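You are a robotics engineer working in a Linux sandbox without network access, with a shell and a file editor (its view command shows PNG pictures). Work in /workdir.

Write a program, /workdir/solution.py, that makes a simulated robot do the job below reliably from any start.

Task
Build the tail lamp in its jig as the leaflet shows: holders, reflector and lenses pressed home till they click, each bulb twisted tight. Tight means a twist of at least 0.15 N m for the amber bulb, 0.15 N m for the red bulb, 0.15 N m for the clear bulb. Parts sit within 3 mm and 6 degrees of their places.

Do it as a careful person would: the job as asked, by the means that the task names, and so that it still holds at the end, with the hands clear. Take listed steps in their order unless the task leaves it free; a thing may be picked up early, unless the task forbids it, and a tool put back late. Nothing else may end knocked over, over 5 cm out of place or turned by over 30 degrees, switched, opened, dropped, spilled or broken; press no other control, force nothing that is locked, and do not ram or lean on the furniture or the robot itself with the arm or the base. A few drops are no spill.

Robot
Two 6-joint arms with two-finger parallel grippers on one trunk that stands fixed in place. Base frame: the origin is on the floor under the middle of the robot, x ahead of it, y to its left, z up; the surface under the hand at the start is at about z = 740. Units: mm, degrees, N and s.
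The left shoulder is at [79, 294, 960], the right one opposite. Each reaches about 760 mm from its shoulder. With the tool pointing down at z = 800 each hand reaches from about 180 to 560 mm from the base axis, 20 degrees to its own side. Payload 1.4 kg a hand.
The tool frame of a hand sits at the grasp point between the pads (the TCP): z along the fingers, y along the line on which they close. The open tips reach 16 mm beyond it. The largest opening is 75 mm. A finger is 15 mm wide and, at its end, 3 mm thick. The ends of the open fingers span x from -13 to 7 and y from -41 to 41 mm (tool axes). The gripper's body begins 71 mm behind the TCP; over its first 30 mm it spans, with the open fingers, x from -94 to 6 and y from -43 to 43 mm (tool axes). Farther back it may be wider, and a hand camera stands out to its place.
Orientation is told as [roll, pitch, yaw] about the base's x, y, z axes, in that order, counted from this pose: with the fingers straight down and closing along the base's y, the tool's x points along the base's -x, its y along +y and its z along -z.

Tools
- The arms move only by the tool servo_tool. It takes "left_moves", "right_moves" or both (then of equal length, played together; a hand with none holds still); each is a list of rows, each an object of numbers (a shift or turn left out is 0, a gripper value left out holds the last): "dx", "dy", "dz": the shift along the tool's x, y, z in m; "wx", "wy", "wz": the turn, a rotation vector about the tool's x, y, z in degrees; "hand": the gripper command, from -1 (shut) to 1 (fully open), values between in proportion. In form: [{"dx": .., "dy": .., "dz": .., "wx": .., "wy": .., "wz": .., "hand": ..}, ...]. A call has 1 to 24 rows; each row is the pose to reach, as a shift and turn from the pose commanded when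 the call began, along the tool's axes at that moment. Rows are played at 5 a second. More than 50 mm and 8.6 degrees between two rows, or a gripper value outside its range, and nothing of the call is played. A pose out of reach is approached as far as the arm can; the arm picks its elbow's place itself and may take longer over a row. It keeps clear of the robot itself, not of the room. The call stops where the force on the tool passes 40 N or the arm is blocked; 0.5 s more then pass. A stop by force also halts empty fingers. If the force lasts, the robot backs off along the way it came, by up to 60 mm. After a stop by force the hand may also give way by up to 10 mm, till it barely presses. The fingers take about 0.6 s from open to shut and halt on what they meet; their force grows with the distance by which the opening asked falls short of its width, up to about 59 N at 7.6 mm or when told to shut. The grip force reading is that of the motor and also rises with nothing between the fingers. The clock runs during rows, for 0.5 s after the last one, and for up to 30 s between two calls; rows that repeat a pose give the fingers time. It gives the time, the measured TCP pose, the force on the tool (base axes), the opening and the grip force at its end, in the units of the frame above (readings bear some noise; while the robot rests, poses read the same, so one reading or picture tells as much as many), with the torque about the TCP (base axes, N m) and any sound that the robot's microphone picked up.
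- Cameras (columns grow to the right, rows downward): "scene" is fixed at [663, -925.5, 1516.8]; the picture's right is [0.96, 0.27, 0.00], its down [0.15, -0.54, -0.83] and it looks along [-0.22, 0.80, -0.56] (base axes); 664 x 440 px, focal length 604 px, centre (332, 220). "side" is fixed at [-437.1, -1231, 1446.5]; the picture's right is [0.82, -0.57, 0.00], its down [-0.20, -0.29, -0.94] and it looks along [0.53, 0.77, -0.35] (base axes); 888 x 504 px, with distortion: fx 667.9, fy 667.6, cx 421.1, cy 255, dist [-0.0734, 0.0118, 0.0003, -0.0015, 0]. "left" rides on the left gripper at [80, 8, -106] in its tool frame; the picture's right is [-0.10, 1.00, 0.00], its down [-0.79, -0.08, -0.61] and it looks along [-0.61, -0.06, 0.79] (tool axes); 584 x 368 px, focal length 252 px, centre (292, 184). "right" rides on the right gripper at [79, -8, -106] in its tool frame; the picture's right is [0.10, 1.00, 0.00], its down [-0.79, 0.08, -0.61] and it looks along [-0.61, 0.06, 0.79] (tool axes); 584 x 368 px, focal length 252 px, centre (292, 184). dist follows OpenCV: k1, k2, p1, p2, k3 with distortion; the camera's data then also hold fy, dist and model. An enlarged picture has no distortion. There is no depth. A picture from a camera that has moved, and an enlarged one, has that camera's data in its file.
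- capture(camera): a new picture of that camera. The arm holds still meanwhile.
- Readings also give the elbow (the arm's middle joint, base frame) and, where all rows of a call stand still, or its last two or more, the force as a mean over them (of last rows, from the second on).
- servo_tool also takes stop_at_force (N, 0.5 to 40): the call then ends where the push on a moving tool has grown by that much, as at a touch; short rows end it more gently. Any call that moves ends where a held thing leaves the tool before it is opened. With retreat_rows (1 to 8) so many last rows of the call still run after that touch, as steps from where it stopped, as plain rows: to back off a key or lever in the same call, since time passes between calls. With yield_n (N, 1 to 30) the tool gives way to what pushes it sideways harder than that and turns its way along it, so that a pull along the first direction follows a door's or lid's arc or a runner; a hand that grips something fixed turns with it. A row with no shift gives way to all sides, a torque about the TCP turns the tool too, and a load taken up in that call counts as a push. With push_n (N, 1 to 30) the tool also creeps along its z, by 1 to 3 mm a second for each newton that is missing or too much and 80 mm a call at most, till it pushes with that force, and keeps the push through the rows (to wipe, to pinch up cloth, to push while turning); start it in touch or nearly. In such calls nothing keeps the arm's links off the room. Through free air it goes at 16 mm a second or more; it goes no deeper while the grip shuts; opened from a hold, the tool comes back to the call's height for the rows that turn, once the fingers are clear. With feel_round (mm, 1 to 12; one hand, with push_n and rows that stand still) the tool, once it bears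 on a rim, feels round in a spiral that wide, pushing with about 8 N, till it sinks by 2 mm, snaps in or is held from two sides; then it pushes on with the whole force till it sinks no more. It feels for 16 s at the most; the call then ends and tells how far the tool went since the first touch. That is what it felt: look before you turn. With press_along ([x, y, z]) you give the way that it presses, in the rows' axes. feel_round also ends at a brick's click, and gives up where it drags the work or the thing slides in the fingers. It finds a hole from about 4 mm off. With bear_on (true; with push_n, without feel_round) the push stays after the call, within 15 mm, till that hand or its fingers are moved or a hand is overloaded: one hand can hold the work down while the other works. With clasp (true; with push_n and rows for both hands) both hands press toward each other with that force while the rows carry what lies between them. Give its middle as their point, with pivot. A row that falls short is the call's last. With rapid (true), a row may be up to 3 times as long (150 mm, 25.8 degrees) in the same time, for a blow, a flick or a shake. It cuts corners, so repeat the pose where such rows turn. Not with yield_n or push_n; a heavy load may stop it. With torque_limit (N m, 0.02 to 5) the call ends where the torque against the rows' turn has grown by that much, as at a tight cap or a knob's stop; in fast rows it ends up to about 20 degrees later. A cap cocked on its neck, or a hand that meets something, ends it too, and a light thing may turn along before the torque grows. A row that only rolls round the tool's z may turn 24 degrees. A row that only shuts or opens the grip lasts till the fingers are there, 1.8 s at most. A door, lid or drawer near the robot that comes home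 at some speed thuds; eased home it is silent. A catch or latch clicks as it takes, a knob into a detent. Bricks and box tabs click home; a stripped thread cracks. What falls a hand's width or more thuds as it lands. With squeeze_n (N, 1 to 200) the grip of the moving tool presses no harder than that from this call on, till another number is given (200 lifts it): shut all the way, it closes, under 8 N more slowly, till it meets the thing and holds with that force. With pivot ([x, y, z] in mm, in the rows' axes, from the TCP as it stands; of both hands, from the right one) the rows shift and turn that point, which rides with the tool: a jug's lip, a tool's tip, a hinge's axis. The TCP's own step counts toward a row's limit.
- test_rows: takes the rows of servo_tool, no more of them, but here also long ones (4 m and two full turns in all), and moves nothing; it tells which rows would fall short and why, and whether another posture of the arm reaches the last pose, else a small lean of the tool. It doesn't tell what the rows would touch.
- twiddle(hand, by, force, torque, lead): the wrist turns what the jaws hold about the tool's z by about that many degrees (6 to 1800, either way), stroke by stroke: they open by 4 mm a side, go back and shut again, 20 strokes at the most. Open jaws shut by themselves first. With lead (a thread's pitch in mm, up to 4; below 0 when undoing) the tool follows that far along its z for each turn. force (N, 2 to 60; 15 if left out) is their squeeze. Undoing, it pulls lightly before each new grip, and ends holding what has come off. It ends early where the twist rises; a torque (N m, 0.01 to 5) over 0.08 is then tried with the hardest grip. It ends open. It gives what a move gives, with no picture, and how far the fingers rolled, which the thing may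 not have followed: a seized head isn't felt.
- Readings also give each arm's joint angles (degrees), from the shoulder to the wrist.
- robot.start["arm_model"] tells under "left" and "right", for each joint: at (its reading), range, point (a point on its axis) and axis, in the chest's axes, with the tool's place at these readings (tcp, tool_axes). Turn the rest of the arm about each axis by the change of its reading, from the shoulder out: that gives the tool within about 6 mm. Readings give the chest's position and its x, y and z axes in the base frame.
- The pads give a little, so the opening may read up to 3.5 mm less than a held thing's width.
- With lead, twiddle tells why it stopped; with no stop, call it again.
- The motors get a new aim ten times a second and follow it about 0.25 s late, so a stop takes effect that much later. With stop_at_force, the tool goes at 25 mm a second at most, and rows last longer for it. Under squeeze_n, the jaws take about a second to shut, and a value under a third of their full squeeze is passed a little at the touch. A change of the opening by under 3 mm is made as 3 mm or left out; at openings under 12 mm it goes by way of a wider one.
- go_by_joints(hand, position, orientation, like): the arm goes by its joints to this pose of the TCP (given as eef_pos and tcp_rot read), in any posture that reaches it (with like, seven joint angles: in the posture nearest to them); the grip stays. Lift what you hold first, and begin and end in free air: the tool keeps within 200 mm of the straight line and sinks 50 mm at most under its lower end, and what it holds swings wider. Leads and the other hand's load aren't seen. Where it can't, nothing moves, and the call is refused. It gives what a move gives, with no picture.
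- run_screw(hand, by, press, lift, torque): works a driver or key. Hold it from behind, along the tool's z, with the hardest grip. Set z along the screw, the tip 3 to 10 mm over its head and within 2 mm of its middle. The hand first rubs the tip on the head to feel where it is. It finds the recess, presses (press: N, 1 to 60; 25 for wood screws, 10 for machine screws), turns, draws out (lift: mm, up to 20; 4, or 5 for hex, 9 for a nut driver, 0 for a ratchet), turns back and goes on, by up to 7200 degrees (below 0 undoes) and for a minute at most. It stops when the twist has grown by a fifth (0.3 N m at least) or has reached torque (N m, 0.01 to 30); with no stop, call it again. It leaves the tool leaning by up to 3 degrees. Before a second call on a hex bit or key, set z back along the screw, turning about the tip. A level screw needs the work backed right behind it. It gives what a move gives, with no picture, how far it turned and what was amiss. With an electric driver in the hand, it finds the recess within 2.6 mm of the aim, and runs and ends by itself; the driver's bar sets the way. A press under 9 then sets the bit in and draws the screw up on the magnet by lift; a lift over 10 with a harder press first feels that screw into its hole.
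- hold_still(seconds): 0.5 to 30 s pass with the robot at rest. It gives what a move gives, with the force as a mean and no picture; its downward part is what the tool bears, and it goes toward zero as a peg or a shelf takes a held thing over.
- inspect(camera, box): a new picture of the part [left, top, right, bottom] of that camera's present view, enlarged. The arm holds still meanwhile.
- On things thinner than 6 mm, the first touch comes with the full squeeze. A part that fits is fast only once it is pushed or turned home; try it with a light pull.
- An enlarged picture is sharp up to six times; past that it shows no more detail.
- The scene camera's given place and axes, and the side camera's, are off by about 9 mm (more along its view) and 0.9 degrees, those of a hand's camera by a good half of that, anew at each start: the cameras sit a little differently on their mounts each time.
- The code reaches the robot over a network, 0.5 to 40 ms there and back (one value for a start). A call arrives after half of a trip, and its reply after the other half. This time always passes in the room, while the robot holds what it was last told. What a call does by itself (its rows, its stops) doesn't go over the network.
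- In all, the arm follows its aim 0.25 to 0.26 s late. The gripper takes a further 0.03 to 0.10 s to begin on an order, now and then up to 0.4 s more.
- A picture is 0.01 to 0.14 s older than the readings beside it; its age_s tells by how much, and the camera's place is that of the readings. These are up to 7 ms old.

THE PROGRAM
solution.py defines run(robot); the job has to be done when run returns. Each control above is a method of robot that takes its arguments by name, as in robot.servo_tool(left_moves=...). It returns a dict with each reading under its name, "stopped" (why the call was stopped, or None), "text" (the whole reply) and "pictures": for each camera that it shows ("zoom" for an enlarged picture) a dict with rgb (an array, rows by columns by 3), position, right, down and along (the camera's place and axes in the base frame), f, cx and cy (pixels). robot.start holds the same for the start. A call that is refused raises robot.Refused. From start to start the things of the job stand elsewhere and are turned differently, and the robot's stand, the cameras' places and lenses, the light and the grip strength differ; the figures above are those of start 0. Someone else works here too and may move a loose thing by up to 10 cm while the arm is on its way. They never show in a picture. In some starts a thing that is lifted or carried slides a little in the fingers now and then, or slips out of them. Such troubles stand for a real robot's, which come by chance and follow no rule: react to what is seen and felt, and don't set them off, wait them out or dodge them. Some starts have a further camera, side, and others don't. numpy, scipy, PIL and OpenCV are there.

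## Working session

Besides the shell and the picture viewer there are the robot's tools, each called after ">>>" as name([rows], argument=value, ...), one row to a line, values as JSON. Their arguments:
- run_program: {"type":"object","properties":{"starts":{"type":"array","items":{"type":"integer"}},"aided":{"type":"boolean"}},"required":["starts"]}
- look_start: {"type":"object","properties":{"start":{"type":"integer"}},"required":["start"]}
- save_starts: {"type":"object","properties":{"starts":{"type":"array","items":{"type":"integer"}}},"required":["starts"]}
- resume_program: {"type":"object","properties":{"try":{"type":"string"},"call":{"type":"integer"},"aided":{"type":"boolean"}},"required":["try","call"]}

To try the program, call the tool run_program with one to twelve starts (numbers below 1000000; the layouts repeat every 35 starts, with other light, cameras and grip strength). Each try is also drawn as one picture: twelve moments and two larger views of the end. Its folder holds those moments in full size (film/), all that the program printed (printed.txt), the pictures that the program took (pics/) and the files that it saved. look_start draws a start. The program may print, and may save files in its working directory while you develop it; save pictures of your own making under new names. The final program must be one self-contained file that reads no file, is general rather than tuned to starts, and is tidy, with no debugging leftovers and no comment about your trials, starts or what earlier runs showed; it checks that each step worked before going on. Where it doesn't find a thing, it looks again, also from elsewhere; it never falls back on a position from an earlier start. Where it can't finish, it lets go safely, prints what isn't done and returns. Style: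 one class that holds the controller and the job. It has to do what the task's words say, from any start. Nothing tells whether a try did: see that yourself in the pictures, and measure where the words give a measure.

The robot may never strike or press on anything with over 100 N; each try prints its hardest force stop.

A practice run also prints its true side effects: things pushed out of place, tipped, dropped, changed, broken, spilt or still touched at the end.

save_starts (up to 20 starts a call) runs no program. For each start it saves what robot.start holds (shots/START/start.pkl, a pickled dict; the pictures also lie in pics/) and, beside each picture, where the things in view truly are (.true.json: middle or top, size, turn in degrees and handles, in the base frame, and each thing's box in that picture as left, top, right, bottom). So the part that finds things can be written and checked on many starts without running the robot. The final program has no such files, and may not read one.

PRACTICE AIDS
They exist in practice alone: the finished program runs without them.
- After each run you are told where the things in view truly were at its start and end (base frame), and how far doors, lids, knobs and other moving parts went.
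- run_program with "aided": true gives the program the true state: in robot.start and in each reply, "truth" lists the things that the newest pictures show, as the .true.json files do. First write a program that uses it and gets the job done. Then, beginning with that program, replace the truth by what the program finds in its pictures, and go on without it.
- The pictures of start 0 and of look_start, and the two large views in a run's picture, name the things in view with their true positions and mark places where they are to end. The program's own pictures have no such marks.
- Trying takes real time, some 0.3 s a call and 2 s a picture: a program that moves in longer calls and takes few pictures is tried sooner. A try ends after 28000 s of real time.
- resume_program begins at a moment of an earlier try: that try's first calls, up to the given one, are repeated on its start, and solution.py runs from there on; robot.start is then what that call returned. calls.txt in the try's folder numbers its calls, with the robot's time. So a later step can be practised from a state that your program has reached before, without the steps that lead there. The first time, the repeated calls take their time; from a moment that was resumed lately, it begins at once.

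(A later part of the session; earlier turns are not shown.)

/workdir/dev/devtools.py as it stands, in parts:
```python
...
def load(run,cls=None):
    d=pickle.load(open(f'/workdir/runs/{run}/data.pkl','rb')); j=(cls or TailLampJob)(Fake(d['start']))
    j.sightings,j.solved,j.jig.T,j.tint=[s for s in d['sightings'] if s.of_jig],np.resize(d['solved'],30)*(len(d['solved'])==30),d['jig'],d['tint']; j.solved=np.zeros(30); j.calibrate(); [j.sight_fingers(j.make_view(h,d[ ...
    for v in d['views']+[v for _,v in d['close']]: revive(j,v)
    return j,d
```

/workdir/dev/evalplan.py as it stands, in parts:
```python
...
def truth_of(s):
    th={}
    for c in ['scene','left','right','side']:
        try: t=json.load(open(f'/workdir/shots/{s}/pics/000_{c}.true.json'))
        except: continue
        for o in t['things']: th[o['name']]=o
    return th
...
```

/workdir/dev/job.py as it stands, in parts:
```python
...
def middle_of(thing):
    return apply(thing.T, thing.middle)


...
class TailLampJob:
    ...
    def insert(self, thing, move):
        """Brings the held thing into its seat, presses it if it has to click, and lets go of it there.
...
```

```bash
cd /workdir; grep -h "hand on t" runs/038_start12/log.txt | sed 's/.*(hand on/(hand on/' | sort | uniq -c | head; grep -n "passed its limit" runs/038_start12/log.txt | sed 's/stops so far.*limit at//' | cut -c1-120 | head -60 | awk 'NR<14 || NR%6==0'; grep -i "hand on" -r runs/038_start12/calls.txt | head -3 | cut -c1-400; sed -n '/#86 /,/#118 /p' runs/038_start17/log.txt | cut -c1-200
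```

```text
     56 (hand on the robot's body); the 
417:  #322 t405 r18  at[ 183.8 -242.5  867.7] F[2.1 0.1 3.2] M0.04 w75.0 g0  48 N (the readings are from after the stop)
439:  #338 t427 r18  at[ 180.5 -240.8  868.8] F[ 1.3 -0.9  6.1] M0.06 w75.0 g0  55 N (the readings are from after the st
454:  #351 t446 r16  at[ 186.1 -240.9  859.3] F[-0.2  1.3  0.1] M-0.02 w74.5 g0  40 N (the readings are from after the s
538:  #427 t496 r16  at[ 182.4 -242.1  862.6] F[-0.1 -0.4  0. ] M-0.03 w75.0 g0  40 N (the readings are from after the s
567:  #451 t530 r17  at[ 174.4 -242.7  868.3] F[1.  1.4 5.2] M0.04 w75.0 g0  53 N (the readings are from after the stop)
576:  #459 t542 r17  at[ 175.5 -241.8  868.1] F[0.5 0.8 5.4] M0.02 w75.0 g0  52 N (the readings are from after the stop)
585:  #467 t554 r17  at[ 175.8 -241.3  867.9] F[0.7 0.4 5.1] M0.05 w75.0 g0  52 N (the readings are from after the stop)
601:  #478 t568 r17  at[ 178.3 -240.8  867.6] F[1.1 1.1 6.3] M0.04 w75.0 g0  58 N (the readings are from after the stop)
610:  #486 t580 r17  at[ 175.  -241.5  868.2] F[1.6 0.9 4.9] M0.05 w75.0 g0  54 N (the readings are from after the stop)
619:  #494 t592 r17  at[ 174.9 -242.5  868.3] F[0.5 0.8 5.7] M0.02 w75.0 g0  52 N (the readings are from after the stop)
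628:  #502 t604 r17  at[ 175.5 -241.   868.3] F[1.4 0.3 5. ] M0.09 w75.0 g0  54 N (the readings are from after the stop)
637:  #510 t616 r17  at[ 176.2 -241.6  868.4] F[0.9 0.3 4.9] M0.03 w75.0 g0  49 N (the readings are from after the stop)
646:  #518 t628 r17  at[ 176.7 -241.7  868. ] F[1.6 2.4 5.6] M0.02 w75.0 g0  51 N (the readings are from after the stop)
698:  #561 t691 r17  at[ 177.5 -241.1  868.2] F[0.3 0.7 4.6] M0.05 w75.0 g0  54 N (the readings are from after the stop)
752:  #609 t765 r17  at[ 176.6 -241.6  867.8] F[1.7 0.7 5.1] M0.02 w75.0 g0  60 N (the readings are from after the stop)
813:  #660 t841 r17  at[ 176.  -241.8  867.9] F[1.1 1.2 5. ] M0.04 w75.0 g0  49 N (the readings are from after the stop)
867:  #708 t913 r17  at[ 175.7 -241.1  867.9] F[1.3 0.8 4.9] M0.05 w75.0 g0  53 N (the readings are from after the stop)
928:  #759 t987 r17  at[ 176.1 -241.8  868. ] F[-0.1  0.8  4.9] M0.0 w75.0 g0  51 N (the readings are from after the sto
989:  #810 t1062 r17  at[ 176.5 -241.4  868.3] F[1.9 0.3 5.8] M0.0 w75.0 g0  55 N (the readings are from after the stop)
1043:  #858 t1134 r17  at[ 175.9 -241.4  868.1] F[ 0.8 -0.3  5.8] M0.05 w75.0 g0  50 N (the readings are from after the 
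= locate amber bulb -> True #86 t118
 plan amber bulb right lean-96 cost47.0 final=False skew-13 to[291.4 -43.5 759.9]
  #88 t125 r24  at[ 568.1 -187.5  816.6] F[-2.8 -2.  -0.1] M0.01 w75.0 g0 
  #89 t127 r11  at[ 573.2 -186.5  808.7] F[-18.2  -3.8  -2.9] M0.02 w75.0 g0 
 refit amber bulb q0.08 found0.23 col0.36 n162 d[1.9 3.2 0.4] rot[1.5 0.  0.2] #90 true[561.0, -181.0, 754.0] tilt99 mine[ 567.3 -179.9  746.9]
= pick amber bulb -> False #90 t127
 plan amber bulb right lean-96 cost47.0 final=False skew-13 to[291.4 -43.5 759.9]
  #92 t134 r24  at[ 512.7 -193.1  858. ] F[-2.2 -1.  -0.4] M0.0 w75.0 g0 
  #93 t138 r18  at[ 562.  -181.3  821. ] F[2.5 0.3 0.2] M0.03 w75.0 g0 stops so far: 1, the hardest at 40 N | stopped in row 18 (right hand): the force on the tool passed its limit at 40 N (the readin
  #95 t143 r24  at[ 561.2 -182.7  842.6] F[-3.7 -0.1 -0.1] M-0.03 w75.0 g0 stops so far: 1, the hardest at 40 N
  #96 t146 r8  at[ 562.  -182.5  840.9] F[-3.9 -0.3 -0.4] M0.02 w75.0 g0 stops so far: 1, the hardest at 40 N
 accept amber bulb True q0.63 at[ 573.3 -179.5  748.6] tilt82 err[12.3  1.5 -5.4] ttilt99 #97
= locate amber bulb -> True #97 t146
 plan amber bulb right lean-90 cost11.0 final=False skew0 to[291.8 -42.9 760.2]
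  #99 t149 r11  at[ 567.9 -185.5  794.5] F[-0.8  0.  -1.5] M-0.02 w75.0 g0 stops so far: 2, the hardest at 40 N | stopped in row 11 (right hand): the force on the tool passed its limit at 40 N (the re
  #101 t154 r24  at[ 583.  -183.1  822.3] F[-2.9 -1.1  0.2] M0.03 w75.0 g0 stops so far: 2, the hardest at 40 N
  #102 t156 r6  at[ 582.7 -182.8  822.5] F[-1.9 -1.1  0. ] M0.01 w75.0 g0 stops so far: 2, the hardest at 40 N
 refit amber bulb q0.43 found0.64 col0.68 n159 d[-1.4 -1.  -0.2] rot[-6.8  0.1  1. ] #103 true[561.0, -181.0, 754.0] tilt99 mine[ 572.  -180.5  748.4]
  #104 t158 r4 stop12 at[ 581.5 -183.6  784.4] F[ 0.3 -0.6  0.7] M-0.02 w36.0 g0 stops so far: 2, the hardest at 40 N
  #105 t160 r2 stop12 at[ 579.  -183.3  790.6] F[3.3 0.6 0. ] M0.01 w36.0 g0 stops so far: 2, the hardest at 40 N
  #106 t160 r2 stop12 at[ 580.1 -183.   790.3] F[ 2.9  0.1 -0.8] M-0.01 w36.0 g0 stops so far: 2, the hardest at 40 N
  #107 t162 r2 stop12 at[ 578.5 -183.9  785.9] F[-2.8  0.3 -0.7] M0.01 w36.0 g0 stops so far: 2, the hardest at 40 N
  #108 t164 r7 stop10 at[ 576.7 -184.   754.2] F[-2.4 -0.8 -0.5] M0.0 w36.0 g0 stops so far: 2, the hardest at 40 N
 lower left-3.6 None
  #109 t165 r2 stop12 at[ 578.8 -183.6  758.8] F[ 2.9  1.2 -1. ] M0.01 w36.0 g0 stops so far: 2, the hardest at 40 N
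  #110 t166 r1 sque50.0 at[ 577.8 -183.6  758.7] F[3.9 0.5 0.6] M0.02 w23.7 g54 stops so far: 2, the hardest at 40 N
  #111 t169 r14  at[ 573.2 -184.3  813.4] F[-17.8  -4.6  -3.3] M0.01 w23.7 g55 stops so far: 2, the hardest at 40 N
= pick amber bulb -> True #111 t169
  #113 t174 r24  at[367.6 -93.5 850.7] F[ 2.2  0.6 -0.4] M-0.01 w23.7 g53 stops so far: 2, the hardest at 40 N
  #114 t178 r13  at[290.  -43.2 820.7] F[-1.  -1.4  0.7] M-0.02 w23.7 g54 stops so far: 2, the hardest at 40 N
 refit amber bulb q0.35 found0.49 col0.71 n122 d[-1.4 -3.4  1.6] rot[-1.4  0.7 -0.2] #115 true[286.0, -58.0, 812.0] tilt100 mine[285.3 -52.4 812.3]
  #116 t179 r3  at[291.3 -41.6 851.5] F[ 0.7  0.8 -1.1] M-0.02 w23.7 g54 stops so far: 2, the hardest at 40 N
 refit amber bulb q0.45 found0.64 col0.69 n121 d[-2.2 -5.6  3.7] rot[-1.1  1.1 -0.3] #117 true[287.0, -57.0, 842.0] tilt100 mine[286.1 -53.  845. ]
 refit amber bulb q0.81 found0.92 col0.88 n124 d[-0.1 -0.2  0.2] rot[-0.1  0.3  0.6] #117 true[287.0, -57.0, 842.0] tilt100 mine[284.7 -55.5 845.2]
 SLID amber bulb [ -6.2   0.3   0.5   0.3 -17.4   2.8] #117
= set_down amber bulb -> None #117 t179
 plan amber bulb right lean-96 cost9.8 final=False skew0 to[291.4 -43.5 759.9]
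  #119 t182 r5  at[292.1 -44.1 818.9] F[ 0.3 -0.1  1. ] M0.0 w23.7 g54 stops so far: 2, the hardest at 40 N
 refit amber bulb q0.75 found0.87 col0.87 n126 d[ 0.   0.2 -0.2] rot[-0.1 -0.3  0.9] #120 true[288.0, -58.0, 808.0] tilt94 mine[286.  -57.3 811.1]
  #121 t184 r4 stop12 at[293.8 -39.7 775.2] F[0.7 0.8 0.5] M-0.02 w23.7 g55 stops so far: 2, the hardest at 40 N
  #122 t185 r5 stop7 at[293.5 -40.  764.3] F[-0.7 -1.   6.3] M-0.01 w23.7 g54 stops so far: 2, the hardest at 40 N | stopped in row 5 (right hand): FORCE
  #123 t186 r3 stop7 at[293.  -39.6 764.1] F[-1.2 -0.4  6.8] M0.0 w23.7 g54 stops so far: 2, the hardest at 40 N | stopped in row 3 (right hand): FORCE
 lower left6.3 amber bulb
  #124 t187 r2  at[292.5 -39.7 765. ] F[-0.2 -0.7 -0.7] M0.04 w23.7 g54 stops so far: 2, the hardest at 40 N
  #125 t188 r1 sque200 at[292.2 -40.3 764.7] F[ 0.5  1.1 -0.6] M-0.01 w35.8 g0 stops so far: 2, the hardest at 40 N
  #126 t189 r2  at[295.  -37.1 810.2] F[ 0.2 -0.8 -0.5] M0.0 w35.8 g0 stops so far: 2, the hardest at 40 N
= set_down amber bulb -> None #126 t189
= clear_jig  -> True #126 t189
 plan housing right lean0 cost0.1 final=True skew0 to[499.  -51.  766.5]
  #128 t193 r12  at[336.6  23.  873.4] F[-0.5 -1.9 -0.3] M0.02 w74.8 g0 stops so far: 2, the hardest at 40 N
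 accept housing True q0.68 at[351.8  41.4 752.6] tilt1 err[-2.2  3.4  0.6] ttilt0 #129
= locate housing -> True #129 t193
 plan housing right lean0 cost0.1 final=True skew0 to[499.  -51.  766.5]
  #131 t196 r9  at[351.4  40.5 819.4] F[-1.3 -2.4 -0.1] M-0.03 w74.8 g0 stops so far: 2, the hardest at 40 N
 refit housing q0.02 found0.10 col0.24 n718 d[-0.6 -0.3  0.6] rot[ 0.  -0.  -0.1] #132 true[390.0, -24.0, 752.0] tilt0 mine[351.2  41.1 753.3]
= pick housing -> False #132 t196
 plan housing right lean0 cost0.1 final=True skew0 to[499.  -51.  766.5]
  #134 t198 r9  at[335.1  25.3 875. ] F[1.  1.9 0. ] M0.01 w74.8 g0 stops so far: 2, the hardest at 40 N
 accept housing True q0.68 at[389.6 -22.8 753. ] tilt1 err[-0.4  1.2  1. ] ttilt0 #135
 plan housing right lean0 cost0.1 final=True skew0 to[499.  -51.  766.5]
  #137 t201 r5  at[370.7 -36.2 875.5] F[-0.5 -0.5  0. ] M0.02 w74.8 g0 stops so far: 2, the hardest at 40 N
 accept housing True q0.75 at[388.9 -21.8 753.3] tilt1 err[-1.1  2.2  1.3] ttilt0 #138
= locate housing -> True #138 t201
 plan housing right lean0 cost0.1 final=True skew0 to[499.  -51.  766.5]
  #140 t204 r10  at[389.5 -22.  821.9] F[-0.5  0.1  0.8] M-0.02 w74.8 g0 stops so far: 2, the hardest at 40 N
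 refit housing q0.79 found0.91 col0.86 n714 d[-2.1 -0.6 -1.5] rot[0.3 0.9 0.4] #141 true[390.0, -24.0, 752.0] tilt0 mine[386.8 -22.4 751.8]
  #142 t206 r4 stop12 at[386.9 -24.2 788.7] F[ 0.5 -1.   0.9] M-0.03 w68.6 g0 stops so far: 2, the hardest at 40 N
  #143 t208 r7 stop10 at[386.8 -24.4 758.7] F[-0.1 -0.5  0.5] M0.03 w68.6 g0 stops so far: 2, the hardest at 40 N
 lower left0.0 None
  #144 t210 r1 sque50.0 at[386.4 -24.1 758.5] F[-2.6 -1.9  2.1] M-0.02 w57.5 g54 stops so far: 2, the hardest at 40 N
  #145 t211 r3  at[388.2 -22.  815.9] F[-0.7  0.3 -2.4] M0.0 w57.5 g54 stops so far: 2, the hardest at 40 N
= pick housing -> True #145 t211
  #147 t215 r20  at[497.4 -51.  801.4] F[ 1.8  1.2 -1.5] M-0.04 w57.5 g54 stops so far: 2, the hardest at 40 N
 refit housing q0.78 found0.87 col0.90 n606 d[ 0.3 -1.3 -1. ] rot[ 0.   0.4 -0.1] #148 true[495.0, -51.0, 795.0] tilt1 mine[497.6 -50.8 794. ]
 refit jig q0.78 found1.00 col0.78 n166 d[ 2.2  0.6 -1.2] rot[ 0.3  0.8 -0. ] #148 
 lineup housing est[-3.5 -1.7 35.4] tilt1  #148
  #149 t217 r2 stop12 at[500.9 -49.2 808.3] F[ 3.8  2.1 -1.7] M-0.02 w57.5 g54 stops so far: 2, the hardest at 40 N
  #150 t218 r3 stop12 at[500.9 -49.7 786.8] F[-3.  -1.8 -0.5] M0.0 w57.5 g54 stops so far: 2, the hardest at 40 N
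  #151 t219 r2 stop12 at[500.6 -49.7 782.5] F[-3.7 -2.  -1.9] M-0.01 w57.5 g54 stops so far: 2, the hardest at 40 N
 refit housing q0.79 found0.87 col0.91 n611 d[ 0.4 -1.3 -0.9] rot[ 0.   0.4 -0.1] #152 true[500.0, -49.0, 777.0] tilt0 mine[501.1 -49.4 775. ]
 refit jig q0.71 found0.99 col0.72 n211 d[ 0.5 -0.7 -2.7] rot[-0.   1.1 -0.1] #152 
 lineup housing est[ 1.5  0.9 18.2] tilt1  #152
  #153 t221 r2 stop12 at[500.1 -49.3 777.7] F[ 1.1  1.3 -1.4] M0.0 w57.5 g54 stops so far: 2, the hardest at 40 N
  #154 t222 r5 stop10 at[498.8 -50.3 765.2] F[-2.3 -2.4 -0.9] M0.0 w57.5 g54 stops so far: 2, the hardest at 40 N | stopped in row 5 (right hand): FORCE
  #155 t224 r3 stop10 at[499.3 -50.8 763.4] F[-2.1 -0.4  7.8] M-0.02 w57.5 g54 stops so far: 2, the hardest at 40 N
 lower left5.2 housing
  #156 t225 r2  at[499.7 -50.6 765.6] F[3.  1.9 2. ] M-0.03 w57.5 g54 stops so far: 2, the hardest at 40 N
  #157 t226 r1 sque200 at[499.8 -51.  765.5] F[ 0.5 -0.8  0.3] M-0.05 w69.5 g0 stops so far: 2, the hardest at 40 N
  #158 t227 r2  at[497.9 -51.3 807.8] F[-0.6 -0.9 -0.3] M0.03 w69.5 g0 stops so far: 2, the hardest at 40 N
= insert housing -> True #158 t227
  #160 t231 r17  at[468.5 -63.1 850.5] F[ 2.2  1.1 -0.3] M0.03 w74.5 g0 stops so far: 2, the hardest at 40 N
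 refit jig q0.37 found0.97 col0.38 n498 d[ 0.8 -1.8  0.1] rot[-0.1  0.4 -0.3] #161 
 refit housing q0.74 found0.83 col0.89 n667 d[0.3 0.6 0.8] rot[-0.2 -0.   0.1] #161 true[499.0, -49.0, 760.0] tilt0 mine[500.1 -50.7 760.4]
= sight_seated housing -> [-0.6  0.2  0.8 -0.2 -0.   0.1] #161 t231
= check_housing  -> True #161 t231
= install housing -> True #161 t231
= left_standing green holder -> False #161 t231
 plan green holder right lean12 cost0.7 final=True skew0 to[499.1  37.  788.9]
  #163 t233 r6  at[ 415.8 -161.3  843.9] F[-0.1 -0.7  0.9] M0.01 w74.5 g0 stops so far: 2, the hardest at 40 N
 accept green holder True q0.86 at[ 395.9 -171.4  754.4] tilt1 err[-4.1 -0.4 -0.6] ttilt0 #164
= locate green holder -> True #164 t233
 plan green holder right lean12 cost0.7 final=True skew0 to[499.1  37.  788.9]
  #166 t236 r8  at[ 395.1 -171.6  835.3] F[ 1.8  1.5 -0.3] M-0.03 w74.5 g0 stops so far: 2, the hardest at 40 N
 refit green holder q0.90 found1.00 col0.90 n89 d[0.8 0.  0.9] rot[-0.3  1.   0.7] #167 true[400.0, -171.0, 755.0] tilt0 mine[ 396.7 -171.4  755.3]
  #168 t238 r4 stop12 at[ 396.2 -170.6  806.1] F[-0.9 -0.8  0.7] M-0.02 w36.5 g0 stops so far: 2, the hardest at 40 N
  #169 t240 r7 stop10 at[ 395.9 -171.3  775.6] F[-1.  -0.9  0.6] M-0.05 w36.5 g0 stops so far: 2, the hardest at 40 N
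 lower left-0.2 None
  #170 t241 r1 sque50.0 at[ 396.3 -171.3  775.5] F[-2.2 -1.3  0.8] M-0.03 w24.2 g54 stops so far: 2, the hardest at 40 N
  #171 t242 r3  at[ 398.  -170.4  835.2] F[ 0.3  0.  -1.4] M0.02 w24.2 g54 stops so far: 2, the hardest at 40 N
= pick green holder -> True #171 t242
  #173 t247 r24  at[498.1  38.3 827.9] F[-0.2  1.4  0.8] M0.0 w24.2 g54 stops so far: 2, the hardest at 40 N
 refit green holder q0.80 found0.99 col0.80 n215 d[ 2.  -0.9 -0.5] rot[-0.6 -0.5 -0. ] #174 true[500.0, 34.0, 807.0] tilt2 mine[500.6  36.9 807.3]
 refit jig q0.55 found0.88 col0.63 n587 d[ 0.5  3.8 -1.4] rot[-0.2  0.6  0.3] #174 
 lineup green holder est[ 0.9 -3.1 39.3] tilt1 err[ 0.1 -0.1  0.6] ttilt2 #174
  #175 t249 r2 stop12 at[496.7  40.  830.2] F[-0.6 -1.2 -1. ] M0.02 w24.2 g54 stops so far: 2, the hardest at 40 N
  #176 t250 r3 stop12 at[494.3  38.6 803.5] F[ 1.4  1.7 -0.3] M0.02 w24.2 g54 stops so far: 2, the hardest at 40 N
  #177 t251 r2 stop12 at[498.8  42.5 810.2] F[-2.5 -3.1  0.6] M-0.02 w24.2 g54 stops so far: 2, the hardest at 40 N
  #178 t252 r2 stop12 at[497.4  40.4 805.8] F[0.5 1.4 0.2] M-0.01 w24.2 g54 stops so far: 2, the hardest at 40 N
 refit green holder q0.75 found0.99 col0.76 n214 d[ 2.1 -0.8 -0.3] rot[-0.5 -0.5  0. ] #179 true[499.0, 38.0, 784.0] tilt1 mine[500.1  39.7 785.5]
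 refit jig q0.60 found0.89 col0.67 n504 d[ 0.5  2.5 -0.7] rot[-0.1  0.7  0.2] #179 
 lineup green holder est[ 0.1  0.7 16.7] tilt1 err[ 0.3 -0.3  1. ] ttilt1 #179
  #180 t254 r2 stop12 at[497.5  40.1 804.4] F[ 1.8  2.4 -1.1] M-0.01 w24.2 g54 stops so far: 2, the hardest at 40 N
  #181 t255 r4 stop10 at[497.1  37.9 794.1] F[-1.4  1.   6.1] M-0.04 w24.2 g54 stops so far: 2, the hardest at 40 N
 lower left4.9 green holder
  #182 t256 r2  at[495.6  38.7 793.2] F[1.6 3.2 7.9] M-0.02 w24.2 g54 stops so far: 2, the hardest at 40 N
  #183 t257 r2  at[495.4  37.9 789.6] F[-0.4  0.7 13.4] M-0.03 w24.2 g55 stops so far: 2, the hardest at 40 N
  #184 t258 r2  at[495.   37.4 784.8] F[-1.4 -1.4 14.8] M0.01 w24.2 g54 heard: snap | stops so far: 2, the hardest at 40 N
  #185 t259 r2  at[497.9  38.2 789.1] F[-4.1 -3.1  2.7] M0.03 w24.1 g54 stops so far: 2, the hardest at 40 N
  #186 t260 r1 sque200 at[496.5  37.7 783.7] F[0.7 2.3 2.4] M-0.01 w30.0 g0 stops so far: 2, the hardest at 40 N
  #187 t261 r2  at[500.6  42.1 831.5] F[-0.3  1.  -1.5] M0.0 w30.2 g0 stops so far: 2, the hardest at 40 N
= insert green holder -> True #187 t261
< truncated lines 153-484 >
... g0 stops so far: 2, the hardest at 40 N
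  #432 t580 r2  at[ 498.3 -143.9  828.7] F[ 0.3  0.1 -0.3] M0.02 w51.9 g0 stops so far: 2, the hardest at 40 N
= insert reflector -> True #432 t580
  #434 t583 r14  at[463.6 -55.4 850.7] F[ 2.8  0.4 -0.4] M0.01 w74.9 g0 stops so far: 2, the hardest at 40 N
 refit jig q0.41 found0.99 col0.41 n538 d[-0.7  1.   0.3] rot[0.  0.3 0. ] #435 
 refit housing q0.61 found0.72 col0.84 n827 d[-0.3 -0.4  1.1] rot[-0.2 -0.2 -0.3] #435 true[499.0, -50.0, 760.0] tilt0 mine[498.  -49.  760.9]
= sight_seated housing -> [ 0.4 -0.4  1.1 -0.2 -0.2 -0.3] #435 t583
= check_housing  -> True #435 t583
= install reflector -> True #435 t583
= left_standing amber lens -> False #435 t583
 plan amber lens left lean-24 cost2.6 final=True skew0 to[499.3  40.9 810. ]
  #437 t587 r14  at[ 265.9 -328.3  998.3] F[0.7 0.8 0.5] M-0.06 w74.9 g0 stops so far: 2, the hardest at 40 N
  #439 t590 l12  at[535.9 318.7 832. ] F[-1.6  0.   0.1] M0.01 w74.8 g0 stops so far: 2, the hardest at 40 N
 wayup q0.98 z[-0. -0.  1.] -> q0.98 z[-0. -0.  1.] rings0.52
 accept amber lens True q0.98 at[548.1 309.2 765.2] tilt1 err[ 1.1  2.2 -2.8] ttilt0 #440
= locate amber lens -> True #440 t590
 plan amber lens left lean-24 cost2.6 final=True skew0 to[499.3  40.9 810. ]
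  #442 t592 l7  at[543.7 306.4 841.3] F[-0.2  0.7 -0.6] M-0.02 w74.8 g0 stops so far: 2, the hardest at 40 N
 refit amber lens q0.98 found0.99 col1.00 n296 d[0.  0.4 0.3] rot[ 0.1 -0.8  0. ] #443 true[547.0, 307.0, 768.0] tilt0 mine[548.2 309.6 765.5]
  #444 t594 l4 stop12 at[545.1 306.8 813.7] F[-0.3  0.5  0.9] M0.0 w66.8 g0 stops so far: 2, the hardest at 40 N
  #445 t596 l7 stop10 at[545.9 306.6 784.7] F[-0.5 -0.7  1.1] M0.01 w66.8 g0 stops so far: 2, the hardest at 40 N
 lower left3.2 None
  #446 t597 l2 stop12 at[543.7 306.3 779.5] F[-1.5  0.   0.5] M0.01 w66.8 g0 stops so far: 2, the hardest at 40 N
  #447 t599 l1 sque50.0 at[544.1 306.7 779.6] F[-1.6 -0.4  0.8] M0.01 w55.1 g54 stops so far: 2, the hardest at 40 N
  #448 t600 l3  at[544.7 306.4 840.2] F[ 0.5  0.5 -1.2] M0.0 w55.1 g54 stops so far: 2, the hardest at 40 N
= pick amber lens -> True #448 t600
  #450 t605 l21  at[499.   41.2 879.3] F[-2.6  1.2 -0.1] M-0.01 w55.1 g54 stops so far: 2, the hardest at 40 N
 refit amber lens q0.67 found0.94 col0.71 n173 d[ 0.2  0.5 -0.5] rot[ 0.3 -0.2 -0.1] #451 true[498.0, 36.0, 867.0] tilt2 mine[499.   36.8 864.3]
 refit jig q0.56 found0.88 col0.63 n412 d[ 0.3 -0.8 -0.6] rot[-0.5 -0.6 -0.1] #451 
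 lineup amber lens est[-0.9  1.1 72.2] tilt0 err[ 0.3  1.1 -1. ] ttilt2 #451
  #452 t606 l2 stop12 at[499.5  40.3 879.3] F[-0.2  0.9 -0.2] M0.04 w55.1 g54 stops so far: 2, the hardest at 40 N
  #453 t610 l11 stop12 at[500.   38.8 820.6] F[-0.4 -0.1  0.1] M0.01 w55.1 g54 stops so far: 2, the hardest at 40 N
 refit amber lens q0.55 found0.98 col0.56 n174 d[ 0.2  0.7 -0.3] rot[ 0.1 -0.2 -0.1] #454 true[501.0, 34.0, 809.0] tilt1 mine[500.   34.6 806. ]
 refit jig q0.61 found0.96 col0.64 n334 d[-1.1 -0.5 -0.9] rot[-0.3 -1.  -0.1] #454 
 lineup amber lens est[ 1.5 -1.9 14.7] tilt1 err[-0.3  0.1 -0.5] ttilt1 #454
  #455 t611 l2 stop12 at[497.7  41.8 812.4] F[ 3.4 -1.8 -1.1] M0.02 w55.1 g54 stops so far: 2, the hardest at 40 N
  #456 t613 l4 stop10 at[498.   40.5 807.6] F[-1.5  0.9  4.4] M-0.02 w55.1 g54 stops so far: 2, the hardest at 40 N | stopped in row 4 (left hand): FORCE
  #457 t614 l3 stop10 at[497.8  40.5 806.1] F[-2.   1.6  9.1] M0.0 w55.1 g54 stops so far: 2, the hardest at 40 N
 lower left5.5 amber lens
  #458 t616 l2  at[497.   41.2 806.2] F[ 1.7  0.7 10.6] M-0.03 w55.1 g54 stops so far: 2, the hardest at 40 N
  #459 t616 l2  at[497.   41.2 804.9] F[-1.5  1.6 14.9] M0.01 w55.1 g54 stops so far: 2, the hardest at 40 N
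  #460 t617 l2  at[496.2  41.8 802.9] F[-2.6  2.8 21.9] M-0.04 w55.1 g54 heard: snap | stops so far: 2, the hardest at 40 N
  #461 t618 l2  at[497.8  40.8 807. ] F[-1.   0.1 -1.4] M-0.05 w55.1 g54 stops so far: 2, the hardest at 40 N
  #462 t620 l1 sque200 at[498.2  41.8 806.9] F[ 1.3  0.  -0.7] M0.0 w62.1 g0 stops so far: 2, the hardest at 40 N
  #463 t620 l2  at[501.1  39.2 849.6] F[ 0.1 -0.5 -0.1] M0.02 w62.1 g0 stops so far: 2, the hardest at 40 N
= insert amber lens -> True #463 t620
  #465 t624 l12  at[455.8  -0.4 884.2] F[ 2.  -1.2  0.1] M0.02 w75.0 g0 stops so far: 2, the hardest at 40 N
 refit jig q0.36 found0.94 col0.38 n420 d[-0.5 -1.1 -0.4] rot[-0.3 -0.1  0. ] #466 
 refit housing q0.61 found0.79 col0.77 n607 d[ 0.6 -0.3  0.7] rot[ 0.8 -0.4 -0.2] #466 true[500.0, -50.0, 760.0] tilt0 mine[499.2 -50.8 759.8]
= sight_seated housing -> [ 0.3  0.8  0.7  0.8 -0.4 -0.2] #466 t624
= check_housing  -> True #466 t624
= install amber lens -> True #466 t624
= left_standing red lens -> False #466 t624
 plan red lens left lean-36 cost7.0 final=True skew0 to[499.6 -19.8 808.9]
  #468 t627 l9  at[532.3 212.3 836.3] F[-0.1  0.1  0.9] M-0.06 w75.0 g0 stops so far: 2, the hardest at 40 N
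 wayup q0.94 z[-0. -0.  1.] -> q0.94 z[-0. -0.  1.] rings0.58
 accept red lens True q0.94 at[530.5 208.4 765.1] tilt0 err[ 1.5  0.4 -2.9] ttilt0 #469
= locate red lens -> True #469 t627
 plan red lens left lean-36 cost6.8 final=True skew0 to[499.6 -19.8 808.9]
  #471 t632 l23  at[524.7 211.6 839.4] F[ 2.  -0.4 -0.7] M0.03 w75.0 g0 stops so far: 2, the hardest at 40 N
 refit red lens q0.84 found0.86 col0.97 n247 d[0.2 1.9 1.5] rot[-1.   0.1  0. ] #472 true[529.0, 208.0, 768.0] tilt0 mine[530.7 210.3 766.6]
  #473 t634 l3 stop12 at[525.4 214.2 812.8] F[-0.8 -0.6  0.1] M0.02 w67.0 g0 stops so far: 2, the hardest at 40 N
  #474 t636 l7 stop10 at[525.8 213.6 781.8] F[-0.2 -0.1  0.1] M0.0 w67.0 g0 stops so far: 2, the hardest at 40 N
 lower left0.2 None
  #475 t638 l1 sque50.0 at[526.8 213.4 781.7] F[-1.7  0.9  2.9] M0.01 w55.0 g54 stops so far: 2, the hardest at 40 N
  #476 t639 l3  at[526.  213.3 840.9] F[-0.3  0.8 -1. ] M0.03 w55.0 g54 stops so far: 2, the hardest at 40 N
= pick red lens -> True #476 t639
  #478 t644 l24  at[500.  -19.4 906.6] F[-0.9  1.2 -0.5] M0.04 w55.0 g54 stops so far: 2, the hardest at 40 N
  #479 t647 l11  at[500.3 -20.2 883.2] F[ 0.6 -1.   0.1] M-0.01 w55.0 g54 stops so far: 2, the hardest at 40 N
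 refit red lens q0.58 found0.86 col0.67 n181 d[ 0.2  0.  -1.6] rot[-0.  -0.1  0.2] #480 true[501.0, -23.0, 868.0] tilt2 mine[500.8 -24.7 866.2]
 refit jig q0.68 found0.93 col0.74 n214 d[-1.  -3.5 -0.5] rot[-0.  -0.9 -0.2] #480 
 lineup red lens est[ 2.   3.8 73.5] tilt0 err[ 1.   0.8 -0.7] ttilt2 #480
  #481 t648 l2 stop12 at[498.2 -22.5 878.3] F[-0.3 -0.4 -1.1] M0.01 w55.0 g54 stops so far: 2, the hardest at 40 N
  #482 t649 l2 stop12 at[497.6 -23.4 880.3] F[ 3.4 -2.6 -0.3] M0.01 w55.0 g54 stops so far: 2, the hardest at 40 N
  #483 t653 l6 stop12 at[498.5 -23.5 822. ] F[-0.4 -0.2  0.2] M-0.01 w55.0 g54 stops so far: 2, the hardest at 40 N
 refit red lens q0.19 found0.85 col0.22 n89 d[ 0.4 -1.4 -1.8] rot[-0.2  0.  -0. ] #484 true[499.0, -29.0, 808.0] tilt0 mine[498.9 -30.4 805.3]
 refit jig q0.64 found0.90 col0.71 n149 d[-0.7 -2.1 -2.5] rot[-0.1 -0.1 -0. ] #484 
 lineup red lens est[-0.  -2.1 13.8] tilt1 err[ 1.   0.9 -0.4] ttilt0 #484
  #485 t654 l2 stop12 at[499.1 -22.3 815.7] F[1.2 0.2 0.6] M-0.04 w55.0 g54 stops so far: 2, the hardest at 40 N
  #486 t656 l4 stop10 at[497.7 -22.9 808.8] F[-1.7  2.5  5.3] M-0.03 w55.0 g54 stops so far: 2, the hardest at 40 N
 lower left5.2 red lens
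  #487 t656 l2  at[497.6 -22.4 808.3] F[ 2.3  1.3 10.3] M0.02 w55.0 g54 stops so far: 2, the hardest at 40 N
  #488 t657 l2  at[497.4 -22.  807.3] F[-2.4  2.4 11.3] M0.03 w55.0 g54 stops so far: 2, the hardest at 40 N
  #489 t658 l2  at[497.  -20.8 804.5] F[-2.2  4.8 21.7] M0.06 w55.0 g54 heard: snap | stops so far: 2, the hardest at 40 N
  #490 t659 l2  at[497.9 -24.3 810.3] F[-2.   2.3 -0.4] M0.06 w55.0 g54 stops so far: 2, the hardest at 40 N
  #491 t660 l1 sque200 at[498.1 -24.4 811.5] F[-2.2  1.3 -0.6] M0.01 w62.0 g0 stops so far: 2, the hardest at 40 N
  #492 t661 l2  at[498.1 -23.6 852.2] F[-0.8 -0.6 -0.1] M0.01 w62.0 g0 stops so far: 2, the hardest at 40 N
= insert red lens -> True #492 t661
  #494 t664 l11  at[456.4  -3.2 887.9] F[ 0.4 -0.1 -0.7] M-0.01 w75.0 g0 stops so far: 2, the hardest at 40 N
 refit jig q0.33 found0.95 col0.35 n397 d[ 0.2 -1.3  0.2] rot[-0.2 -0.2  0. ] #495 
 refit housing q0.60 found0.89 col0.68 n490 d[ 0.8 -0.8  0.5] rot[ 0.7 -0.4 -0.1] #495 true[500.0, -51.0, 760.0] tilt0 mine[500.  -51.5 760.2]
= sight_seated housing -> [ 0.8  1.   0.5  0.7 -0.4 -0.1] #495 t664
= check_housing  -> True #495 t664
= install red lens -> True #495 t664
= left_standing clear lens -> False #495 t664
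 plan clear lens left lean0 cost5.3 final=False skew0 to[346.5  -4.5 786. ]
  #497 t668 l11  at[464.1 282.  833.4] F[-3.5  0.8 -0.5] M0.0 w75.0 g0 stops so far: 2, the hardest at 40 N
 wayup q0.88 z[0. 0. 1.] -> q0.88 z[0. 0. 1.] rings0.48
 accept clear lens True q0.88 at[443.  289.7 765.4] tilt1 err[-2.   3.7 -2.6] ttilt0 #498
= locate clear lens -> True #498 t668
 plan clear lens left lean0 cost5.3 final=False skew0 to[346.5  -4.5 786. ]
  #500 t670 l7  at[441.7 289.6 842.8] F[ 1.9 -0.5 -0.6] M-0.05 w75.0 g0 stops so far: 2, the hardest at 40 N
 refit clear lens q0.77 found0.97 col0.79 n294 d[ 2.5 -0.5  0.3] rot[-0.1  0.1 -0. ] #501 true[445.0, 286.0, 768.0] tilt0 mine[445.6 289.2 765.6]
  #502 t672 l4 stop12 at[444.6 290.  813.6] F[-1.4 -0.2  0.1] M-0.03 w67.0 g0 stops so far: 2, the hardest at 40 N
  #503 t674 l7 stop10 at[446.1 289.7 783.5] F[ 0.7 -0.1  0.8] M-0.02 w67.0 g0 stops so far: 2, the hardest at 40 N
 lower left0.5 None
  #504 t676 l1 sque50.0 at[445.5 290.8 782.9] F[-1.9 -0.1  1.2] M0.0 w55.1 g54 stops so far: 2, the hardest at 40 N
  #505 t677 l3  at[446.2 290.2 841.5] F[-0.1 -0.6 -1.8] M0.04 w55.1 g54 stops so far: 2, the hardest at 40 N
= pick clear lens -> True #505 t677
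  #507 t680 l14  at[349.3  -2.5 843.3] F[-0.6 -0.1  0.5] M-0.03 w55.1 g54 stops so far: 2, the hardest at 40 N
 refit clear lens q0.69 found0.88 col0.78 n202 d[-1.1  0.2  0.6] rot[0.  0.3 0.3] #508 true[349.0, -4.0, 828.0] tilt0 mine[348.5  -1.6 826.8]
  #509 t683 l5 stop12 at[349.4  -7.2 800.9] F[ 0.   1.  -0.1] M-0.01 w55.1 g54 stops so far: 2, the hardest at 40 N
  #510 t684 l5 stop7 at[348.9  -7.1 784.5] F[-0.4  0.1  0.7] M0.01 w55.1 g54 stops so far: 2, the hardest at 40 N
 lower left2.4 clear lens
  #511 t685 l1 sque200 at[348.4  -7.7 784.1] F[-0.3 -0.3  0.5] M-0.01 w67.1 g0 stops so far: 2, the hardest at 40 N
  #512 t686 l2  at[349.4  -8.  827.2] F[ 0.1  0.1 -0.2] M-0.02 w67.1 g0 stops so far: 2, the hardest at 40 N
= set_down clear lens -> None #512 t686
 plan clear lens right lean0 cost0.3 final=True skew0 to[499.4 -89.5 811.3]
  #514 t690 l12  at[265.1 328.  996.8] F[ 0.5 -0.6 -0.3] M0.03 w67.1 g0 stops so far: 2, the hardest at 40 N
  #516 t694 r18  at[368.8  15.4 854.8] F[-3.  -2.2 -1.3] M0.03 w74.9 g0 stops so far: 2, the hardest at 40 N
 wayup q0.93 z[-0. -0.  1.] -> q0.93 z[-0. -0.  1.] rings0.53
 accept clear lens True q0.93 at[349.   -6.8 767.2] tilt0 err[-3.   0.2 -0.8] ttilt0 #517
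= locate clear lens -> True #517 t694
 plan clear lens right lean0 cost0.3 final=True skew0 to[499.4 -89.5 811.3]
  #519 t698 r14  at[344.4 -17.1 848.8] F[ 2.1  2.1 -0.4] M0.0 w74.9 g0 stops so far: 2, the hardest at 40 N
 refit clear lens q0.94 found0.95 col0.99 n294 d[-0.1  2.3  1.4] rot[0.7 0.  0.3] #520 true[352.0, -7.0, 768.0] tilt0 mine[348.9  -4.6 768.5]
  #521 t700 r4 stop12 at[347.1  -5.5 815.6] F[-0.2 -1.  -0.2] M-0.02 w67.0 g0 stops so far: 2, the hardest at 40 N
  #522 t702 r7 stop10 at[347.1  -4.8 786.9] F[0.  0.3 0.8] M-0.01 w67.0 g0 stops so far: 2, the hardest at 40 N
 lower left1.0 None
  #523 t703 r2 stop12 at[349.3  -6.5 785.7] F[-1.1 -2.1  0.8] M-0.01 w67.0 g0 stops so far: 2, the hardest at 40 N
  #524 t704 r1 sque50.0 at[349.1  -6.5 785.8] F[0.9 3.2 4.7] M0.0 w55.2 g54 stops so far: 2, the hardest at 40 N
  #525 t705 r3  at[349.3  -5.3 843. ] F[ 0.1  0.2 -0.2] M-0.04 w55.2 g54 stops so far: 2, the hardest at 40 N
= pick clear lens -> True #525 t705
  #527 t709 r17  at[498.6 -91.1 882.7] F[-2.7 -2.  -0.8] M-0.01 w55.2 g54 stops so far: 2, the hardest at 40 N
 refit clear lens q0.83 found0.94 col0.89 n200 d[ 0.4 -3.3 -0. ] rot[ 0.3 -0.1 -0.1] #528 true[497.0, -91.0, 867.0] tilt1 mine[499.2 -93.  865.7]
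 refit jig q0.57 found0.85 col0.67 n425 d[ 2.2 -0.3 -0.9] rot[ 0.1  0.7 -0. ] #528 
 lineup clear lens est[-2.6 -4.  73. ] tilt0 err[ 0.4 -2.  -0.2] ttilt1 #528
  #529 t711 r2 stop12 at[504.8 -84.2 881.9] F[-2.9 -1.9 -1.5] M0.01 w55.2 g54 stops so far: 2, the hardest at 40 N
  #530 t712 r2 stop12 at[498.6 -88.8 880.8] F[ 3.3  2.2 -1.2] M-0.03 w55.2 g54 stops so far: 2, the hardest at 40 N
  #531 t715 r6 stop12 at[498.3 -89.3 821.7] F[-0.2  0.1  1. ] M-0.04 w55.2 g54 stops so far: 2, the hardest at 40 N
  #532 t716 r2 stop12 at[501.4 -87.2 821.5] F[-2.7 -1.5 -0.3] M-0.01 w55.2 g54 stops so far: 2, the hardest at 40 N
 refit clear lens q0.68 found0.83 col0.82 n202 d[ 0.4 -3.2  0. ] rot[-0.5  0.1 -0. ] #533 true[502.0, -87.0, 807.0] tilt0 mine[502.1 -88.3 804.2]
 refit jig q0.58 found0.93 col0.63 n407 d[ 0.3 -0.6 -2.1] rot[-0.   0.8  0. ] #533 
 lineup clear lens est[ 2.   0.8 13.2] tilt0 err[-0.1 -1.2 -0. ] ttilt0 #533
  #534 t718 r2 stop12 at[499.  -88.2 816. ] F[ 2.   1.3 -1.2] M-0.05 w55.2 g54 stops so far: 2, the hardest at 40 N
  #535 t719 r4 stop10 at[498.  -88.9 808.5] F[-3.  -1.4  7.5] M-0.01 w55.2 g53 stops so far: 2, the hardest at 40 N
 lower left5.2 clear lens
  #536 t720 r2  at[497.2 -88.7 808.8] F[0.7 0.2 8.2] M-0.02 w55.2 g54 stops so far: 2, the hardest at 40 N
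  #537 t721 r2  at[496.8 -88.6 807.9] F[ 1.3  0.8 12.5] M-0.03 w55.2 g54 stops so far: 2, the hardest at 40 N
  #538 t722 r2  at[496.9 -89.  806. ] F[-1.3  0.3 18.1] M0.0 w55.1 g54 stops so far: 2, the hardest at 40 N
  #539 t723 r2  at[495.5 -90.1 802.9] F[ 2.3  3.5 23.8] M-0.15 w55.1 g54 heard: snap | stops so far: 2, the hardest at 40 N
  #540 t724 r2  at[498.2 -89.5 808.9] F[-2.6 -1.4  0.3] M-0.06 w55.1 g54 stops so far: 2, the hardest at 40 N
  #541 t725 r1 sque200 at[499.6 -88.9 808.7] F[-2.7 -1.5  0.3] M-0.01 w62.1 g0 stops so far: 2, the hardest at 40 N
  #542 t726 r2  at[500.8 -87.7 849.2] F[ 0.8  0.9 -0.8] M0.0 w62.1 g0 stops so far: 2, the hardest at 40 N
= insert clear lens -> True #542 t726
  #544 t729 r12  at[449.9 -76.2 879.9] F[1.4 0.6 0.8] M0.03 w75.0 g0 stops so far: 2, the hardest at 40 N
 refit jig q0.37 found0.99 col0.38 n414 d[0.1 0.8 1.1] rot[-0.2  0.3 -0.1] #545 
 refit housing q0.63 found0.86 col0.73 n521 d[ 1.  -0.5  0.1] rot[0.7 0.1 0.2] #545 true[500.0, -51.0, 760.0] tilt0 mine[500.2 -49.3 760.7]
= sight_seated housing -> [0.5 1.2 0.1 0.7 0.1 0.2] #545 t729
= check_housing  -> True #545 t729
= install clear lens -> True #545 t729
  #547 t730 l2  at[264.2 328.2 996.8] F[ 0.2 -0.3  0.6] M0.05 w67.1 g0 stops so far: 2, the hardest at 40 N
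  #549 t734 r13  at[ 261.3 -328.9  996.7] F[0.6 0.7 1.3] M0.01 w75.0 g0 stops so far: 2, the hardest at 40 N
```

```bash
cd /workdir; cat > dev/leafchk.py <<'EOF'
import sys; sys.path.insert(0,'/workdir/dev')
from evalplan import *
for run in sorted(sum((glob.glob('/workdir/runs/'+a+'*') for a in sys.argv[1:]),[])):
    sts=sorted(glob.glob(run+'/st/*.pkl'),key=lambda p:int(p.split('/')[-1][:-4]))
    if not sts: continue
    d=pickle.load(open(sts[0],'rb')); n=int(run.split('start')[-1]); th=truth_of(n%35); L=d['things']['leaflet']; o=th.get('tail lamp leaflet') or d['truth'].get('tail lamp leaflet')
    mine=None if L.T is None else (middle_of(L).round().tolist(),round(np.degrees(np.arctan2(L.T[1,0],L.T[0,0]))))
    print(run[14:],mine,o and (o['centre'],o['yaw'],o.get('size'),o.get('tilt')))
EOF
python3 dev/leafchk.py 031 038; grep -n "at 40 N" runs/038_start17/log.txt | head -3 | cut -c1-420 | grep -o "stopped.*"; ls runs/038_start17/pics | sed -n '45,70p' | grep png | tr '\n' ' '
```

```text
031_start10 ([690.0, -147.0, 872.0], -96) ([689.0, -140.0, 873.0], -97.0, [420.0, 193.0, 265.0], 0)
031_start2 ([734.0, 4.0, 872.0], -84) ([730.0, 13.0, 873.0], -84.0, [420.0, 193.0, 265.0], 0)
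stopped in row 18 (right hand): the force on the tool passed its limit at 40 N (the readings are from after the stop); the commanded pose is now the m
072_right.png 075_right.png 079_zoom.png 083_zoom.png 092_zoom.png 103_zoom.png 108_zoom.png 117_zoom.png 124_zoom.png 138_zoom.png 140_zoom.png 143_zoom.png 153_zoom.png Traceback (most recent call last):
  File "/workdir/dev/leafchk.py", line 6, in <module>
    d=pickle.load(open(sts[0],'rb')); n=int(run.split('start')[-1]); th=truth_of(n%35); L=d['things']['leaflet']; o=th.get('tail lamp leaflet') or d['truth'].get('tail lamp leaflet')
                                                                                                                                                   ~^^^^^^^^^
KeyError: 'truth'
```

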